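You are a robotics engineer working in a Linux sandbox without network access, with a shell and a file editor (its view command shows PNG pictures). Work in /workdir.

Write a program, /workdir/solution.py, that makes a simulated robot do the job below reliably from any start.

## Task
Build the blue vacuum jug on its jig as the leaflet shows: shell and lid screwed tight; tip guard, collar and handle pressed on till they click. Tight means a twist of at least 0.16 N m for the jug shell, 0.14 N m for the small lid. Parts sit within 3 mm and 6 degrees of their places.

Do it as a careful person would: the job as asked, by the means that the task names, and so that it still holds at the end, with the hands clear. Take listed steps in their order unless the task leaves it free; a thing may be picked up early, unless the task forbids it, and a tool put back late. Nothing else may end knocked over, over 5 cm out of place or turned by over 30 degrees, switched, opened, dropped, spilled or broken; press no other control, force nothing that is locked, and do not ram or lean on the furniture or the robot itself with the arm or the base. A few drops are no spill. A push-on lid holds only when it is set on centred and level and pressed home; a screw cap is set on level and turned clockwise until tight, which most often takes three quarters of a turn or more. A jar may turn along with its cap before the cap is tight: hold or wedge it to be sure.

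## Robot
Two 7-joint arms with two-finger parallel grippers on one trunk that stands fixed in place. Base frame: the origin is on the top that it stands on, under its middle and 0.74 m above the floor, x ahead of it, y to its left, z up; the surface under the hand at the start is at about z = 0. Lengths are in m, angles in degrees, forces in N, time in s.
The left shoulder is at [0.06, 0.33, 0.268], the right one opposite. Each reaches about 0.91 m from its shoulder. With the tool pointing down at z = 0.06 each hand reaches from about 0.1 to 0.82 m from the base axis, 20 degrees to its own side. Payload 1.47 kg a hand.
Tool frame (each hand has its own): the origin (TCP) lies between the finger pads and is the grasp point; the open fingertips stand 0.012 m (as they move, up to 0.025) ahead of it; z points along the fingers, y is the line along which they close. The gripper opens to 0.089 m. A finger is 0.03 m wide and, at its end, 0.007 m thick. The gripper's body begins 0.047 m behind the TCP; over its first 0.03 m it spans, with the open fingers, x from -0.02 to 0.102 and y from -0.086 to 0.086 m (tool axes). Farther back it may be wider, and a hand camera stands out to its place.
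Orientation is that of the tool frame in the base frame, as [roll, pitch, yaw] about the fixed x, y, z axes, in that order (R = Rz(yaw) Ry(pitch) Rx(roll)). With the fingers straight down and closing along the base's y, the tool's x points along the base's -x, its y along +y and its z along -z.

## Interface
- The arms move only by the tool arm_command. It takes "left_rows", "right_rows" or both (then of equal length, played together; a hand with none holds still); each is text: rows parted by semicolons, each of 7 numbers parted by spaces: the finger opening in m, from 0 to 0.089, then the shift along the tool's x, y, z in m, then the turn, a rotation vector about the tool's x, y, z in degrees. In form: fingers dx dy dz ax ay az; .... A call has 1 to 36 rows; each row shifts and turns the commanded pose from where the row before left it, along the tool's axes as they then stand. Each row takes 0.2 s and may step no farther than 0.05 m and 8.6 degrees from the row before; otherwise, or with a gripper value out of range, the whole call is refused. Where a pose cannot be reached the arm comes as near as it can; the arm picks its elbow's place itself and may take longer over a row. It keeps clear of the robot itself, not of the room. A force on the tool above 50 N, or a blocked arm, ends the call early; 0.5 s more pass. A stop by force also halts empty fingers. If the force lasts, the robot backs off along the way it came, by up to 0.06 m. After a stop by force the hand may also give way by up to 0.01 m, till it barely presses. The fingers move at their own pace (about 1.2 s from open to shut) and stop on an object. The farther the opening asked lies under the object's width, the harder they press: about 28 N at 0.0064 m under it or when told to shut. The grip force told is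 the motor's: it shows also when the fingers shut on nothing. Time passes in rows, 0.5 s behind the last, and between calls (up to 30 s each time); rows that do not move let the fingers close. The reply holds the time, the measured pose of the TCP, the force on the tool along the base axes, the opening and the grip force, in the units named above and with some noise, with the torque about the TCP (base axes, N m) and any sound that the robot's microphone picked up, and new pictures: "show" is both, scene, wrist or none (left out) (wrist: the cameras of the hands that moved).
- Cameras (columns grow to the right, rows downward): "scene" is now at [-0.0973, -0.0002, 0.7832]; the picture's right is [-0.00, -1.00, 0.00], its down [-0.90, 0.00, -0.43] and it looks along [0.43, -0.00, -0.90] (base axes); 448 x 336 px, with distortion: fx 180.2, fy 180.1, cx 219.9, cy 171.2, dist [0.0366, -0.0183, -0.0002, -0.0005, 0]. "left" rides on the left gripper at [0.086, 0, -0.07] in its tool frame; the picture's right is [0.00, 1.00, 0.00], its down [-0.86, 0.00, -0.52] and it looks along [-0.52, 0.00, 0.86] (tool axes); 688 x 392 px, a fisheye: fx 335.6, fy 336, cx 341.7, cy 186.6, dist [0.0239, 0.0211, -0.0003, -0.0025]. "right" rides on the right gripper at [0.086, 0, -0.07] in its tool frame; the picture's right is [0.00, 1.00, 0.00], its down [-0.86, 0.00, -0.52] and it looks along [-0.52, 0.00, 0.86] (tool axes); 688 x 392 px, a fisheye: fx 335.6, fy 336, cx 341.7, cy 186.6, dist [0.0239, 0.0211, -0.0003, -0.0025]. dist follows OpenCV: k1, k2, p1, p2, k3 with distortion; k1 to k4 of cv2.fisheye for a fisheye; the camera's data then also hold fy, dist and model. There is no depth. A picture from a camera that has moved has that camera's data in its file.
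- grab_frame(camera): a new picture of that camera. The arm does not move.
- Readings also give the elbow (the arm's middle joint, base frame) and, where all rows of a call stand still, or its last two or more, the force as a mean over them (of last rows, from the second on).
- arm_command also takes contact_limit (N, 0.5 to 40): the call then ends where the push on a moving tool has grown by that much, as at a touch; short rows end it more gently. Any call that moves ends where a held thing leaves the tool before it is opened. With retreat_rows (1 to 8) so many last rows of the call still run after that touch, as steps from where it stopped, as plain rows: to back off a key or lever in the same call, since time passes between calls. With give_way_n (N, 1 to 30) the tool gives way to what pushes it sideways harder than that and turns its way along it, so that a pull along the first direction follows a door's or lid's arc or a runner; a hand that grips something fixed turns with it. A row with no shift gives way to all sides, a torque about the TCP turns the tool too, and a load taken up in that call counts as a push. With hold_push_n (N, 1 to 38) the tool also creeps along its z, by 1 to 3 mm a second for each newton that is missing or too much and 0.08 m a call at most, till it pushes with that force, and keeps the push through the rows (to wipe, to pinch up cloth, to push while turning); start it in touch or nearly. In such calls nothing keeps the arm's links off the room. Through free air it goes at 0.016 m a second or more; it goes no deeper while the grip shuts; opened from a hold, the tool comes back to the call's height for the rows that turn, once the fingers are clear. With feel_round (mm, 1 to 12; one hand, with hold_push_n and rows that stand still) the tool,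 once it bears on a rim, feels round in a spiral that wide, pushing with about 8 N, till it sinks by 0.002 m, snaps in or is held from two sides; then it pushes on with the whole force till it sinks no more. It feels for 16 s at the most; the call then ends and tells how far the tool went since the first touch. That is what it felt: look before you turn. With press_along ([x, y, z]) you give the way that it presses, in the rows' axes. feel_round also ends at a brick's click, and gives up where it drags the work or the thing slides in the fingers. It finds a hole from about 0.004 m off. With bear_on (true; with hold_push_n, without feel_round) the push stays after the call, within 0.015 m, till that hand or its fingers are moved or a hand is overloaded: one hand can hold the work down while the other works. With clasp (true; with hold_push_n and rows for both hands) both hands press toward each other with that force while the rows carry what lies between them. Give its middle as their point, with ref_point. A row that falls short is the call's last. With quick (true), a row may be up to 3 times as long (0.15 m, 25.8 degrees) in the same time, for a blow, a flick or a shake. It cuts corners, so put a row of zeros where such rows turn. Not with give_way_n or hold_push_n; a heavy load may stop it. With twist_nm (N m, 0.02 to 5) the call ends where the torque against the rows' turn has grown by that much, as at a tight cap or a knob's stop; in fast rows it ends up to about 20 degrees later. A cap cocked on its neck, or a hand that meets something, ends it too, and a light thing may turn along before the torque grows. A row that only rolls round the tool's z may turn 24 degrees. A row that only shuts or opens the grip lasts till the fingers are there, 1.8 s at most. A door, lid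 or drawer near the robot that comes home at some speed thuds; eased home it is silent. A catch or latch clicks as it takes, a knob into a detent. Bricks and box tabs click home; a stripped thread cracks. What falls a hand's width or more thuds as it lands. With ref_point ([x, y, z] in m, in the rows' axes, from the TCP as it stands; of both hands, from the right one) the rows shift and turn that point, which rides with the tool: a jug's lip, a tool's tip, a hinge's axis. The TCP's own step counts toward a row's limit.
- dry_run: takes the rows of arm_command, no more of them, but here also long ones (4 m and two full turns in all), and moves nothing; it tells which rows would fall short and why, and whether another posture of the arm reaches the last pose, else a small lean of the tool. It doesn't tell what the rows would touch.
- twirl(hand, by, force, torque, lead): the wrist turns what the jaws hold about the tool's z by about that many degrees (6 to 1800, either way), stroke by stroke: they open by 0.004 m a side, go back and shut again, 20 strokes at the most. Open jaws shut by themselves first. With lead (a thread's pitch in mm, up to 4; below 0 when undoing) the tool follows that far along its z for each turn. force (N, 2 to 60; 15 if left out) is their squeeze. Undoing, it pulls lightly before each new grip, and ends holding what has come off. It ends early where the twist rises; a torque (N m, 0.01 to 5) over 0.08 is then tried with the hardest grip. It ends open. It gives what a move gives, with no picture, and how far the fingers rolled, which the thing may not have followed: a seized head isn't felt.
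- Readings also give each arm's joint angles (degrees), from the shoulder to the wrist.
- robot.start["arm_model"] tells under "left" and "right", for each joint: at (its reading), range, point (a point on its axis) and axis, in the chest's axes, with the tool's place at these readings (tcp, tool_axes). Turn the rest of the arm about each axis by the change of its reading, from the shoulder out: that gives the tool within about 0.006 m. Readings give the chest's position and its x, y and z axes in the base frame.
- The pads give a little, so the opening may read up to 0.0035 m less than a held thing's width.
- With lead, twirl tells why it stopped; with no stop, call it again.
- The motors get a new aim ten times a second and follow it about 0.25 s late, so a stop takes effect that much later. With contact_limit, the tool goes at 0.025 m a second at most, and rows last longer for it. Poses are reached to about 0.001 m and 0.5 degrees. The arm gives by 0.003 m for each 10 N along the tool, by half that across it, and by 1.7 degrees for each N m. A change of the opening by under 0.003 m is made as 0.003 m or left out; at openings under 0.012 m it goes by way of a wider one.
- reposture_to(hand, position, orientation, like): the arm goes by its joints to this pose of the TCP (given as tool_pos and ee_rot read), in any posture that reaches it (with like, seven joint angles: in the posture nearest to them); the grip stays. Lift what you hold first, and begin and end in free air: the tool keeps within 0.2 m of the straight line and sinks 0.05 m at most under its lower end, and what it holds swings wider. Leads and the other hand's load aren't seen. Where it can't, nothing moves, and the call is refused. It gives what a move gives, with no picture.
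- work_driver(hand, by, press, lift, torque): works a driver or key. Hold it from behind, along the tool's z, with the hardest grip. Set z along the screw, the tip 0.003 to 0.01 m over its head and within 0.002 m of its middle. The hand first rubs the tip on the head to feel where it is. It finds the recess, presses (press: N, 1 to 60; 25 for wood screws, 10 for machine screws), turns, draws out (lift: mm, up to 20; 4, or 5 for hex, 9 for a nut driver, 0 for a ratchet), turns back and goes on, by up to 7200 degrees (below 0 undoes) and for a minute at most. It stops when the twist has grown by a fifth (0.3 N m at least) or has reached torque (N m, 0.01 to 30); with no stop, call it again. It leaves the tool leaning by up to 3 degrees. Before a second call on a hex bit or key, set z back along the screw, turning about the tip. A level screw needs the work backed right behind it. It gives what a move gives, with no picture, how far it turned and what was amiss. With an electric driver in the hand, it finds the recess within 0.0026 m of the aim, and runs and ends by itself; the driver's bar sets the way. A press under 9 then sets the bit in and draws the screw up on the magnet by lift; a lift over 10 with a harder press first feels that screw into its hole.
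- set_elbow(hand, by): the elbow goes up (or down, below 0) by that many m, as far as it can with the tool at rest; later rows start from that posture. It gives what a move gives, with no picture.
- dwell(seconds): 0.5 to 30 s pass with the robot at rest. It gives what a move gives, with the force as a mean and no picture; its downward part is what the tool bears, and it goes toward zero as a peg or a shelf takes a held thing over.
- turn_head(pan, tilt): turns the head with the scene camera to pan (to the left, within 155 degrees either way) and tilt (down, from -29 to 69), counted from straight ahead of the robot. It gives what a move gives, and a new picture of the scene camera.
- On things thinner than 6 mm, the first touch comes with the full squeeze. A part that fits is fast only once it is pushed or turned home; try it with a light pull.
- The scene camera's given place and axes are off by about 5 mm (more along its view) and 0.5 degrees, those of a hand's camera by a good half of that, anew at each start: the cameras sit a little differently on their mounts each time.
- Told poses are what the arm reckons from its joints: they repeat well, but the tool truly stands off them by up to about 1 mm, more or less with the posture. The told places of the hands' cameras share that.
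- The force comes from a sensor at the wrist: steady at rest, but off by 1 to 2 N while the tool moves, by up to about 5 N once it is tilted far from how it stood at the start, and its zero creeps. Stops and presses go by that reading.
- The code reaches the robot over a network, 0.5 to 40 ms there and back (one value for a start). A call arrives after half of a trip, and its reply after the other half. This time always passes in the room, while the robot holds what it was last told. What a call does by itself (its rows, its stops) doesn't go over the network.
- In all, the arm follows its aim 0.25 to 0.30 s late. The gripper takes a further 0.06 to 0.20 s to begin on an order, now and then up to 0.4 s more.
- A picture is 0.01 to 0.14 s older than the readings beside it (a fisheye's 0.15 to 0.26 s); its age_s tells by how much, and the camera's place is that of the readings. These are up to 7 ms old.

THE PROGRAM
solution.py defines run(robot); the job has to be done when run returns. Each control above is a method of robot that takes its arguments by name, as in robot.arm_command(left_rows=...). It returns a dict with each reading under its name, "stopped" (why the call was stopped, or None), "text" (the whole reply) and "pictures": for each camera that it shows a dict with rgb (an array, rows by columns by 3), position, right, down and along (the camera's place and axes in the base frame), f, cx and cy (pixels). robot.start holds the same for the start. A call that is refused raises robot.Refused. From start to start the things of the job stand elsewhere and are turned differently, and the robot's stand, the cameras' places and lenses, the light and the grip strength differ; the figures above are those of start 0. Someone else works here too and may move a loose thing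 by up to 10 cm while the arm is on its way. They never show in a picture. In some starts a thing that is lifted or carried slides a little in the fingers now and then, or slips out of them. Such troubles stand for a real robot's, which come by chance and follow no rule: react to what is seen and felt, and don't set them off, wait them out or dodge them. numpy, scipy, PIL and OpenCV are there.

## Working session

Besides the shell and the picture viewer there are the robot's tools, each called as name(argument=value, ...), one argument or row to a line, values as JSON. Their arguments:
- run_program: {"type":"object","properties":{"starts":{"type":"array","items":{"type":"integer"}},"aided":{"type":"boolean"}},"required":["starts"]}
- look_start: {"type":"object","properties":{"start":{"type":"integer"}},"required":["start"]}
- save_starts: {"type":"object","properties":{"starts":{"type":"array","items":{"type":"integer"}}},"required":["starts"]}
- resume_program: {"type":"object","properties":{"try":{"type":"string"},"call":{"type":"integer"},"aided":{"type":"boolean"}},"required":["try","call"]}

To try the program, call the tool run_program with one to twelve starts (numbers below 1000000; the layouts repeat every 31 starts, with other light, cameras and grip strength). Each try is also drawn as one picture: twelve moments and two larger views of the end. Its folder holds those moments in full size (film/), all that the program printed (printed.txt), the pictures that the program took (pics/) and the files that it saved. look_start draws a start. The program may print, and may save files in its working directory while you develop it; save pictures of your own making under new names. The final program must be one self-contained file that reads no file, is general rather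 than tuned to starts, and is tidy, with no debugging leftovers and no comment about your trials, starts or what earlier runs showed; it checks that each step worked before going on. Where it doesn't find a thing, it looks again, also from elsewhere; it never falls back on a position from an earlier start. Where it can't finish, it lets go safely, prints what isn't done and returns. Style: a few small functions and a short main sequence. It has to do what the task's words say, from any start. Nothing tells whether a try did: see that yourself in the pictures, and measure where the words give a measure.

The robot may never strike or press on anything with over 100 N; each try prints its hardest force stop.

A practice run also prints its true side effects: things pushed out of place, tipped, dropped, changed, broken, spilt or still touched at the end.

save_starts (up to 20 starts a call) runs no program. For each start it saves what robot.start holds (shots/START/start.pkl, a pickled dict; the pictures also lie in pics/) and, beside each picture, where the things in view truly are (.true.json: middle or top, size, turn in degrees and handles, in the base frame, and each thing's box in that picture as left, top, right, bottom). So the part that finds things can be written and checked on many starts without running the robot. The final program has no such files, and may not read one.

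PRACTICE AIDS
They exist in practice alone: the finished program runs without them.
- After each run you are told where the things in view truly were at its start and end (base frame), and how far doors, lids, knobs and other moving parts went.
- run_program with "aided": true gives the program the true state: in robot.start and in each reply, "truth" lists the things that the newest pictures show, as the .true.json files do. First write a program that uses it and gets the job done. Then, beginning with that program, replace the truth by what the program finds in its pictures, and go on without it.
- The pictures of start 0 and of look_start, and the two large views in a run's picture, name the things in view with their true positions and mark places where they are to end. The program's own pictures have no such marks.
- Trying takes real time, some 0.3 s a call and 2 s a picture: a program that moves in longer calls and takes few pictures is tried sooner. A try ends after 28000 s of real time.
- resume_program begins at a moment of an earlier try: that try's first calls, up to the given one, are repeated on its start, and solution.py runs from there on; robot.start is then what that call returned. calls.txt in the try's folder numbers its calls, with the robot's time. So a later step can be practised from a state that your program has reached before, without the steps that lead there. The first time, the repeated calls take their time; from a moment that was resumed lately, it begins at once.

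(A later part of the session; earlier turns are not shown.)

```bash
cd /workdir && cat src/6_steps.py src/7_work.py
```

```text
# ---------------------------------------------------------------- the leaflet's steps

TIGHT = 0.32


@dataclass(eq=False)
class Hold:
    """A way to grip a part, in its own frame: the fingertips go down to `tips`, where it is `width` wide."""
    tips: float
    width: float
    squeeze: float = 0.007
    along: float = 0.0
    aside: float = 0.0
    yaws: tuple = range(0, 360, 20)
    leans: tuple = (0, 20, -20, 35, -35)

    @property
    def opening(self):
        return min(OPEN, self.width + 0.013)

    def tool(self, yaw, lean, aside=0.0):
        """The tool's pose on the part. A leaning pad holds it near its lowest corner."""
        R = tool_down(yaw, lean)
        corner = 0.015 * np.sign(lean) * R[:, 0]
        beyond = (corner + 0.012 * R[:, 2]) * [1, 1, 0] * (0.6 if abs(lean) < 40 else 1)
        place = [self.along, 0, self.tips] + aside * R[:, 1] + beyond
        return Pose(place - corner - finger_reach(self.width) * R[:, 2], R)

    def loads(self, part, leans):
        hand = hand_balls(self.width)[PADS:]
        tools = [self.tool(*way) for way in itertools.product(self.yaws, leans, {self.aside, -self.aside})]
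        return [Load(part, self, tool.inverse()) for tool in tools
                if (part.shape.distance(tool.apply(hand[:, :3])) > hand[:, 3]).all()]


@dataclass(eq=False)
class Step:
    """How a part goes on. Its underside is clear of the jug above `clear`, first bears on it at `touch` and ends at
    `home`. It is lined up with `base`, held with one of the `leans` and made fast by `fasten`. `spare` is a second
    hold, good only for moving it about the bench."""
    part: Thing
    hold: Hold
    clear: float
    touch: float
    home: float
    base: Thing
    fasten: object = None
    leans: tuple = (0,)
    beside: float = 0.0
    headings: tuple = range(0, 360, 30)
    spare: Hold = None

    def seats(self, jig):
        return [jig @ Pose([0, self.beside, self.home], turn("z", yaw)) for yaw in self.headings]


def drop_onto_hexagon(arm, step, seat):
    """Turn the cap under a light push till its socket takes the jig's hexagon."""
    for _ in range(2):
        if arm.load_pose.p[2] > step.home + 2.5 * MM:
            arm.twist(seat.p, 66, rate=3, hold_push_n=5, twist_nm=0.12)
    if arm.load_pose.p[2] > step.home + 2.5 * MM:
        raise Trouble("it does not drop onto the hexagon")


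def press(arm, step, seat):
    for force in (14, 22, 30, 38):
        if "snap" not in arm.cell.heard:
            arm.wait(10, hold_push_n=force)
    if "snap" not in arm.cell.heard:
        raise Trouble("it does not click")


def screw(arm, step, seat):
    """Turn it clockwise by half turns till it is tight, then ease the jug back to the middle of the jig's play."""
    for _ in range(7):
        slack = arm.reading("moment")[2]
        arm.twist(seat.p, np.clip(110 - arm.joints[6], 12, 180), hold_push_n=5, twist_nm=0.1)
        while 0.06 < abs(arm.reading("moment")[2] - slack) < TIGHT and arm.joints[6] < 150:
            arm.twist(seat.p, 2, hold_push_n=5)
        if abs(arm.reading("moment")[2] - slack) >= TIGHT:
            if arm.load_pose.p[2] > step.home + 2 * MM:
                raise Trouble("it is stiff before it is down")
            arm.move(arm.pose.spun(7, seat.p).shifted(1.5 * MM * UP))
            return
        regrip(arm, step, seat)
    raise Trouble("it does not get tight")


def regrip(arm, step, seat):
    """Let go, turn the hand back by half a turn above the part, and grip it again."""
    pose = Pose([*seat.p[:2], arm.load_pose.p[2]], turn("z", arm.load_pose.yaw))
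    load = Load(step.part, step.hold, step.hold.tool(arm.pose.yaw + 180 - pose.yaw, 0).inverse())
    arm.release()
    arm.move(arm.pose.shifted(0.024 * UP))
    arm.twist(arm.pose.p, -180, rate=15)
    arm.settle(pose @ load.pose.inverse())
    arm.grasp(load)


BESIDE_LUGS = (-40, -20, 0, 20, 40, 140, 160, 180, 200, 220)
NECK_LEANS = (0, 20, -20, 45, -45, 70, -70, 90, -90)
STEPS = [
    Step(CAP, Hold(0.0125, 0.0796), 0.018, 0.017, 0.012, JIG, drop_onto_hexagon),
    Step(GUARD, Hold(0.004, 0.0148), 0.032, 0.023, 0.0225, CAP, press),
    Step(CUSHION, Hold(0.003, 0.0348, squeeze=0.0018), 0.034, 0.022, 0.022, CAP),
    Step(LINER, Hold(0.122, 0.038, leans=NECK_LEANS), 0.034, 0.026, 0.026, CAP, leans=NECK_LEANS,
         spare=Hold(0.040, 0.0696, leans=(90, -90, 75, -75))),
    Step(GASKET, Hold(0.005, 0.008, squeeze=0.005, aside=0.0175, leans=(20, -20, 35, -35)), 0.162, 0.154, 0.1535, LINER,
         leans=(20, -20)),
    Step(SHELL, Hold(0.124, 0.0508, leans=NECK_LEANS), 0.165, 0.029, 0.024, JIG, screw,
         spare=Hold(0.082, 0.083, leans=(90, -90))),
    Step(RING, Hold(0.001, 0.0608), 0.165, 0.144, 0.144, SHELL),
    Step(COLLAR, Hold(0.018, 0.058, yaws=BESIDE_LUGS), 0.165, 0.150, 0.149, SHELL, press, headings=[-90]),
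    Step(HANDLE, Hold(0.1055, 0.0149, along=0.010, yaws=(0, 180), leans=(0,)), 0.081, 0.068, 0.068, COLLAR, press,
         beside=0.056, headings=[-90]),
    Step(STRAINER, Hold(0.037, 0.041), 0.185, 0.1465, 0.129, COLLAR),
    Step(LID, Hold(0.017, 0.059, yaws=BESIDE_LUGS), 0.185, 0.1763, 0.1723, COLLAR, screw, headings=[-90]),
]


# ---------------------------------------------------------------- planning

def taking(tool):
    return [tool.backed(0.06), tool, tool.shifted(0.06 * UP)]


def seating(cell, step, load):
    """Ways to bring the load onto the jug: from above, to the first touch, and on through a first turn."""
    ways = []
    for seat in step.seats(cell.where[JIG]):
        above, down = (seat.shifted((z - step.home) * UP) @ load.pose.inverse() for z in (step.clear + 0.04, step.touch))
        ways.append([above, down] + [down.spun(-a, seat.p) for a in (25, 50, 75) if step.part in (CAP, SHELL, LID)])
    return ways


def putting(spots, load):
    """Ways to set the load down on one of the spots, turned any way."""
    return [taking(spot.spun(yaw, load.part.middle(spot)) @ load.pose.inverse())[::-1]
            for spot in spots for yaw in range(0, 360, 30)]


def plans(cell, loads, onward, skip=(), where=None, count=5):
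    """(arm, load, posture) for the best ways to take a part such that one of the ways `onward(load)` is open."""
    part, hold = loads[0].part, loads[0].hold
    tools = [(where or cell.where)[part] @ load.pose.inverse() for load in loads]
    loads, ways = [load for load, tool in zip(loads, tools) if tool.tilt > 115], [taking(t) for t in tools if t.tilt > 115]
    near = cell.solids([part, STAND] if part is HANDLE else [part], where)
    picks = [(cost, arm, index, q) for arm in cell.arms if ways for cost, index, q in arm.options(ways, near, hold.opening)]
    found, tried = [], set()
    for cost, arm, index, q in sorted(picks, key=lambda pick: pick[0]):
        if (arm, index) in tried or len(found) == count or len(tried) == 40:
            continue
        tried.add((arm, index))
        rest = arm.options(onward(loads[index]), cell.solids([part, *skip], where), hold.opening, loads[index])
        if rest and arm.route(q, cell.solids((), where)) is not None:
            found.append((cost + rest[0][0] - loads[index].pose.tilt / 30, arm, loads[index], q))
    return [plan[1:] for plan in sorted(found, key=lambda plan: plan[0])]


def seat_plans(cell, step, count=5, lying_at=None):
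    """Plans to take the part straight to the jug, for when all steps before it are done."""
    before = {earlier.part: earlier.seats(cell.where[JIG])[0] for earlier in STEPS[:STEPS.index(step)]}
    where = {**cell.where, **before, step.part: lying_at or cell.where[step.part]}
    return plans(cell, step.hold.loads(step.part, step.leans), lambda load: seating(cell, step, load), [JIG, *before],
                 where, count)


def free_places(cell, part):
    """Places on the bench, first those where the hand has the most room."""
    places = bench_grid([(0.16, 0.5), (-0.5, 0.55)], 0, 0.02).reshape(-1, 3)
    solids = cell.solids([part]) + [cylinder(cell.where[JIG], 0.09, 0, 0.2)]
    solids += [cylinder(Pose(arm.shoulder), 0.11, -0.3, 0) for arm in cell.arms]
    room = np.min([solid(places) for solid in solids], 0)
    scores = np.minimum(room, 0.14) - 0.08 * norm(places - cell.where[JIG].p)
    scores[room < part.shape.radius + 0.02] = -1
    while scores.max() > -1:
        place = places[scores.argmax()]
        scores[norm(places - place) < 0.10] = -1
        yield place


def goals(cell, step, upright):
    """Poses in which to set a part down, upright or lying. The liner stands safely in its cup alone."""
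    part = step.part
    if upright and part is LINER:
        return [cell.where[CUP].shifted(4.5 * MM * UP)]
    rest = Pose() if upright else part.tumbled[0][0]
    spots = (Pose(place - part.middle(rest) * [1, 1, 0]) @ rest for place in free_places(cell, part))
    return list(itertools.islice((spot for spot in spots if not upright or seat_plans(cell, step, 1, spot)), 5))


def restage_plans(cell, step):
    """Plans to move a part to a better place, upright if that can be done, else lying, and the poses to aim for."""
    lies = cell.where[step.part].tilt > 45
    for hold, upright in [(step.hold, True), (step.hold, False), (step.spare, False)][:3 if lies else 1]:
        spots = goals(cell, step, upright)
        found = spots and hold and plans(cell, hold.loads(step.part, hold.leans), lambda load: putting(spots, load),
                                         [CUP] * (upright and step.part is LINER))
        if found:
            return found, spots
    return [], []


# ---------------------------------------------------------------- handling

def close_look(cell, arm, part, reach, spins=None):
    """Bring the part's pose up to date from a picture; tells whether it is still there."""
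    view = arm.look(cell.blinds(part))
    pose = view.locate(part, cell.where[part], reach, spins)
    if part is LINER and pose.tilt < 45:
        pose = view.fit(part.shape, pose, np.array([MM, MM, 2 * MM, 1, 1, 0]))
    if not view.agreement(part.shape, pose) > 0.8 * part.plain:
        return False
    cell.where[part] = pose
    return True


def take(cell, choices):
    """Go to a part by the first of the plans that works, and lift it. Returns the arm, or None if the part has moved."""
    for arm, load, q in choices:
        arm.fingers(load.hold.opening)
        if arm.travel(q, cell.solids()):
            break
        cell.park(arm)
    else:
        raise Trouble("no arm gets to it")
    part, grip = load.part, load.pose.inverse()
    planned = cell.where[part] @ grip
    if not close_look(cell, arm, part, 0.010):
        cell.search([part])
        return None
    tool = cell.where[part] @ grip
    if norm(tool.p - planned.p) > 0.012 or (planned.inverse() @ tool).angle > 12:
        cell.park(arm)
        return None
    arm.move(tool.backed(0.055))
    if arm.move(tool.backed(0.003), step=0.01, contact_limit=8)["stopped"]:
        raise Trouble("the fingers met something beside it")
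    arm.settle(tool)
    if not close_look(cell, arm, part, 0.003, [0]):
        raise Trouble("it is not between the fingers")
    arm.settle(cell.where[part] @ grip)
    arm.grasp(load)
    del cell.where[part]
    arm.move(arm.pose.shifted(0.016 * UP), step=0.004)
    arm.move(arm.pose.shifted(0.044 * UP), step=0.011)
    arm.check_grip()
    return arm


def refit_load(arm, view):
    """See how the part lies in the hand now, for it may have slid or swung between the pads."""
    shape, tool = arm.load.part.shape, arm.pose
    pads = tool.backed(0.008 - finger_reach(arm.width))
    play = np.array([MM, 0.2 * MM, MM, 0.3, 1.5, 0.3])
    swung = [pads @ Pose(R=turn("y", angle)) @ pads.inverse() @ arm.load_pose for angle in range(-21, 22, 3)]
    slid = view.slide(shape, swung, square(0.009, 0.5 * MM)[:, [0, 2, 1]] @ tool.R.T)
    poses = [view.fit(shape, pose, play, pads) for pose in (arm.load_pose, slid)]
    shares = [view.agreement(shape, pose, 0.1) for pose in poses]
    if not max(shares) > 0.6 * arm.load.part.plain:
        raise Trouble("it is not seen in the hand")
    arm.load.pose = tool.inverse() @ poses[int(shares[1] > shares[0] + 0.08)]


def aim(arm, pose):
    """The tool's pose that brings the part in the hand to that pose."""
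    return pose @ arm.load.pose.inverse()


def lower(arm, pose, depth):
    """Lower the load gently, to `depth` under that pose at most; returns how far above the pose it came to bear."""
    for _ in range(3):
        free = arm.reading("force")[2]
        stopped = arm.move(arm.pose.shifted((pose.p[2] - depth - arm.load_pose.p[2]) * UP), step=0.004,
                           contact_limit=4)["stopped"]
        if not stopped or arm.load_pose.p[2] < pose.p[2] + 0.002 or abs(arm.reading("force")[2] - free) > 1.5:
            break
    arm.check_grip()
    return arm.load_pose.p[2] - pose.p[2]


def let_go(cell, arm):
    cell.where[arm.load.part] = arm.load_pose
    arm.release()
    arm.move(arm.pose.backed(0.012), step=0.004)
    arm.move(arm.pose.backed(0.045))


def put_down(cell, arm, spots):
    part = arm.load.part
    way = arm.go(putting(spots, arm.load), [CUP] * (part is LINER))
    if not way:
        raise Trouble("there is no way to a free place")
    spot = way[1] @ arm.load.pose
    refit_load(arm, arm.look())
    arm.settle(aim(arm, spot.shifted(0.04 * UP)))
    arm.move(aim(arm, spot.shifted(0.006 * UP)), step=0.01, contact_limit=6)
    lower(arm, spot, 0.003)
    let_go(cell, arm)
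    cell.where[part] = spot


def restage(cell, step):
    """Move a part to a better place on the bench; tells whether there was a way to."""
    choices, spots = restage_plans(cell, step)
    arm = choices and take(cell, choices)
    if arm:
        print(f"moving the {step.part.name} to a free place")
        put_down(cell, arm, spots)
        cell.park(arm)
    return bool(choices)


def line_up(cell, arm, step, seat):
    """The seat, corrected by where a picture shows the part that it is on."""
    view = arm.look()
    refit_load(arm, view)
    view.blinds += [step.part.solid(arm.load_pose), *cell.blinds(step.base)]
    known = cell.where[step.base]
    seen = view.fit(step.base.shape, view.locate(step.base, known, 0.003, [0]),
                    np.array([MM, MM, 0, 0, 0, 0]))
    if not view.agreement(step.base.shape, seen, 0.15) > 0.8 * step.base.plain:
        seen = known
    top = step.base.shape.height * UP
    return Pose([*(seen.apply(top) + step.beside * cell.where[JIG].R[:, 1])[:2], seat.p[2]], seat.R)


def put_on(cell, arm, step):
    way = arm.go(seating(cell, step, arm.load), [JIG, *cell.built])
    if not way:
        raise Trouble("there is no way to the jig")
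    seat = (way[1] @ arm.load.pose).shifted((step.home - step.touch) * UP)
    arm.check_grip()
    for height in [step.clear + 0.015] + [step.touch + 0.012] * (step.part is SHELL):
        arm.move(aim(arm, seat.shifted((height - step.home) * UP)), step=0.01, contact_limit=6)
        seat = line_up(cell, arm, step, seat)
        arm.settle(aim(arm, seat.shifted((height - step.home - 0.008) * UP)))
    cell.heard = ""
    touch = seat.shifted((step.touch - step.home) * UP)
    if lower(arm, touch, step.touch - step.home + 0.001) > 0.002:
        arm.wait(5, hold_push_n=8, feel_round=3)
        if lower(arm, touch, step.touch - step.home + 0.001) > 0.002:
            raise Trouble(f"it stays {(arm.load_pose.p[2] - step.touch) / MM:.0f} mm too high")
    if step.fasten:
        step.fasten(arm, step, seat)
    let_go(cell, arm)
    return seat


def inspect(cell, arm, step, seat):
    """Check by a picture that the part sits where it should."""
    part, view = step.part, arm.look(cell.blinds(step.part))
    pose = view.fit(part.shape, view.locate(part, seat, 0.003), np.array([MM, MM, MM, 1, 1, 2 * (len(part.headings) > 1)]))
    share = view.agreement(part.shape, pose, 0.15)
    if not share > 0.8 * part.plain:
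        raise Trouble("it is not seen in its place")
    cell.where[part] = pose
    off = seat.inverse() @ pose
    if norm(part.middle(pose) - part.middle(seat)) > 0.003 or off.tilt > 5 or abs(off.yaw) > 6:
        raise Trouble(f"it sits {norm(part.middle(pose) - part.middle(seat)) / MM:.1f} mm and {off.angle:.0f} degrees off")


def make_room(cell, step):
    """Move the parts that would be out of reach at their turn, while they can still be reached."""
    for later in STEPS[STEPS.index(step) + 1:]:
        for _ in range(3):
            if seat_plans(cell, later, 1) or not restage(cell, later):
                break


def fetch(cell, step):
    for _ in range(6):
        choices = seat_plans(cell, step)
        arm = choices and take(cell, choices)
        if arm:
            return arm
        if not choices and not restage(cell, step):
            raise Trouble("no arm can reach it")
    raise Trouble("it does not stay where it is")


def install(cell, step):
    make_room(cell, step)
    arm = fetch(cell, step)
    inspect(cell, arm, step, put_on(cell, arm, step))
    cell.built.append(step.part)
    cell.park(arm)


def run(robot):
    cell = Cell(robot)
    cell.get_ready()
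    for step in STEPS:
        install(cell, step)
```

```bash
cd /workdir && cat dev/harness.py solution.py; ls runs | tail -5; ls runs/037_start106
```

```text
"""dev wrapper: logs calls, keeps pictures and states"""
import sys,os,pickle,time,traceback,functools
sys.path.insert(0,'/workdir/dev')
import jug
from jug import *
np.set_printoptions(precision=4,suppress=True,linewidth=200)
T0=time.time(); N=[0]; PICS=[]; TRUTH={}
NM={CAP:'small base cap',GUARD:'tip guard',CUSHION:'rubber cushion',LINER:'glass liner',GASKET:'neck gasket',SHELL:'jug shell',RING:'trim ring',COLLAR:'spout collar',STRAINER:'short strainer',LID:'small lid',HANDLE:'jug handle'}
ALL={t.name:t for t in [*SEARCH_ORDER,HANDLE]}
def log(*a): print(f'{N[0]:3d} {time.time()-T0:4.0f}s',*a,file=open('log.txt','a'))
def fmt(p): return 'None' if p is None else f'{(p.p*1000).round(1)} t{p.tilt:.1f} y{p.yaw:.1f}'
def vs(th,p):
    t=TRUTH.get(NM.get(th))
    if t is None or p is None: return ''
    c=np.array(t['centre']); m=th.middle(p)
    if th is HANDLE: m=p.apply([0,0,0.0645])
    return f"| err {((m-c)*1000).round(1)} truth t{t['tilt']} y{t['yaw']}"
_call=Cell.call
def call(s,name,**kw):
    try: r=_call(s,name,**kw)
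    except s.robot.Refused as e: log('   REFUSED',name,kw.get('position'),np.round(kw.get('like',0)),e); raise
    N[0]+=1
    h=kw.get('hand') or ('left' if 'left_rows' in kw else 'right')
    extra=[l for l in r['text'].split('\n') if not l.startswith(('t:','left','right','chest','head','stops so'))]
    rows=kw.get(h+'_rows','')
    log('   .',name[:3],h[0],rows.count(';')+1,{k:v for k,v in kw.items() if not k.endswith('rows') and k not in('like','position','orientation','hand')} or '',r.get('t'),r.get(h+'_tool_pos'),r.get(h+'_ee_rot'),'q7',r[h+'_joint angles'][6],'F',r.get(h+'_force'),'M',r.get(h+'_moment'),'w',r.get(h+'_grip_width'),r.get(h+'_gripper_force'),extra or '')
    if r.get('pictures'):
        TRUTH.clear(); TRUTH.update({t['name']:t for t in r.get('truth') or []})
        p=dict(r['pictures'][h]); p['rgb']=cv2.imencode('.png',p['rgb'])[1]; a=s.arms[h=='right']
        os.makedirs('looks',exist_ok=True)
        pickle.dump(dict(pic=p,truth=dict(TRUTH),side=h,width=a.width,tool=a.pose,mount=a.mount,where={k.name:v for k,v in s.where.items()},load=a.load and (a.load.part.name,a.load.pose),by=sys._getframe(4).f_code.co_name),open(f'looks/{N[0]:04d}.pkl','wb'))
    return r
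Cell.call=call
SHARES=[]
_ag=View.agreement
def ag(s,*a,**k):
    r=_ag(s,*a,**k); SHARES.append(round(float(r),2)); return r
View.agreement=ag
def wrap_(owner,name,after):
    f=getattr(owner,name)
    @functools.wraps(f)
    def g(*a,**k):
        SHARES.clear(); t=time.time()
        try: r=f(*a,**k)
        except Trouble as e: log(name,'TROUBLE',e,SHARES[-4:]); raise
        log(name,after(r,*a,**k)); return r
    setattr(owner,name,g)
wrap_(jug,'find',lambda r,th,v,h=():f'{th.name} n={len(v)} {fmt(r)} {[(round(float(d[0]),2),round(float(d[1]),2)) for d in jug.DEBUG]}' if hasattr(jug,'DEBUG') else f'{th.name} n={len(v)} {fmt(r)}')
wrap_(jug,'calibrate',lambda r,v,j:f'n={len(v)} {fmt(r[0])} jig {fmt(r[1])} {SHARES[-4:]}')
wrap_(jug,'close_look',lambda r,c,a,p,*x:f'{p.name} {r} {SHARES} {fmt(c.where.get(p))} {vs(p,c.where.get(p))}')
_rl=jug.refit_load
def rl(arm,view):
    b=arm.load.pose; SHARES.clear()
    try: _rl(arm,view)
    finally:
        pt=arm.load.part; log('refit',pt.name,SHARES,'moved',((pt.middle(arm.load.pose)-pt.middle(b))*1000).round(1),Rotation.from_matrix(arm.load.pose.R@b.R.T).as_rotvec(degrees=True).round(1),vs(pt,arm.load_pose))
jug.refit_load=rl
wrap_(jug,'line_up',lambda r,c,a,s,seat:f'{SHARES[-1:]} {fmt(r)} shift {((r.p-seat.p)*1000).round(1)}')
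wrap_(jug,'lower',lambda r,a,*x:f'{r*1000:.1f}')
wrap_(jug,'inspect',lambda r,c,a,s,seat:f'{s.part.name} {SHARES} {fmt(seat.inverse()@c.where[s.part])} {vs(s.part,c.where[s.part])}')
wrap_(jug,'restage',lambda r,c,s:f'{s.part.name} {r} {fmt(c.where.get(s.part))}')
_take=jug.take
def take(c,ch):
    a,l,q=ch[0]; log('take',l.part.name,a.side,'lean',round(180-l.pose.tilt),q.round()); return _take(c,ch)
jug.take=take
def state(c): return dict(where={k.name:v for k,v in c.where.items()},built=[t.name for t in c.built],mounts=[a.mount for a in c.arms],n=N[0],model=c.robot.start['arm_model'],chest=c.robot.start['chest position'])
_install=jug.install
def install(c,step):
    log('=== STEP',step.part.name); pickle.dump(state(c),open(f'state_{N[0]}.pkl','wb'))
    return _install(c,step)
jug.install=install
class RB:
    def __init__(s,robot,S): s._r=robot; s.start={**robot.start,'arm_model':S['model'],'chest position':S['chest']}
    def __getattr__(s,n): return getattr(s._r,n)
def resume(robot,path):
    S=pickle.load(open(path,'rb')); N[0]=S['n']
    def ready(c):
        c.where={ALL[k]:v for k,v in S['where'].items()}; c.built=[ALL[k] for k in S['built']]; c.missing=set()
        for a,m in zip(c.arms,S['mounts']): a.mount=m; a.opening=a.width
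    Cell.get_ready=ready; inst=jug.install
    jug.install=lambda c,s: None if s.part in c.built else inst(c,s)
    go(RB(robot,S))
def go(robot):
    try: jug.run(robot)
    except Exception as e: log(traceback.format_exc()); print('EXC',repr(e)[:200])
    log('END')
import sys; sys.path.insert(0,'/workdir/dev')
import harness
def run(robot): harness.go(robot)
036_start75
036_start90
036_start92
037_start101
037_start106
calls.txt
film
film.png
log.txt
looks
pics
printed.txt
solution.py
state_127.pkl
state_42.pkl
```

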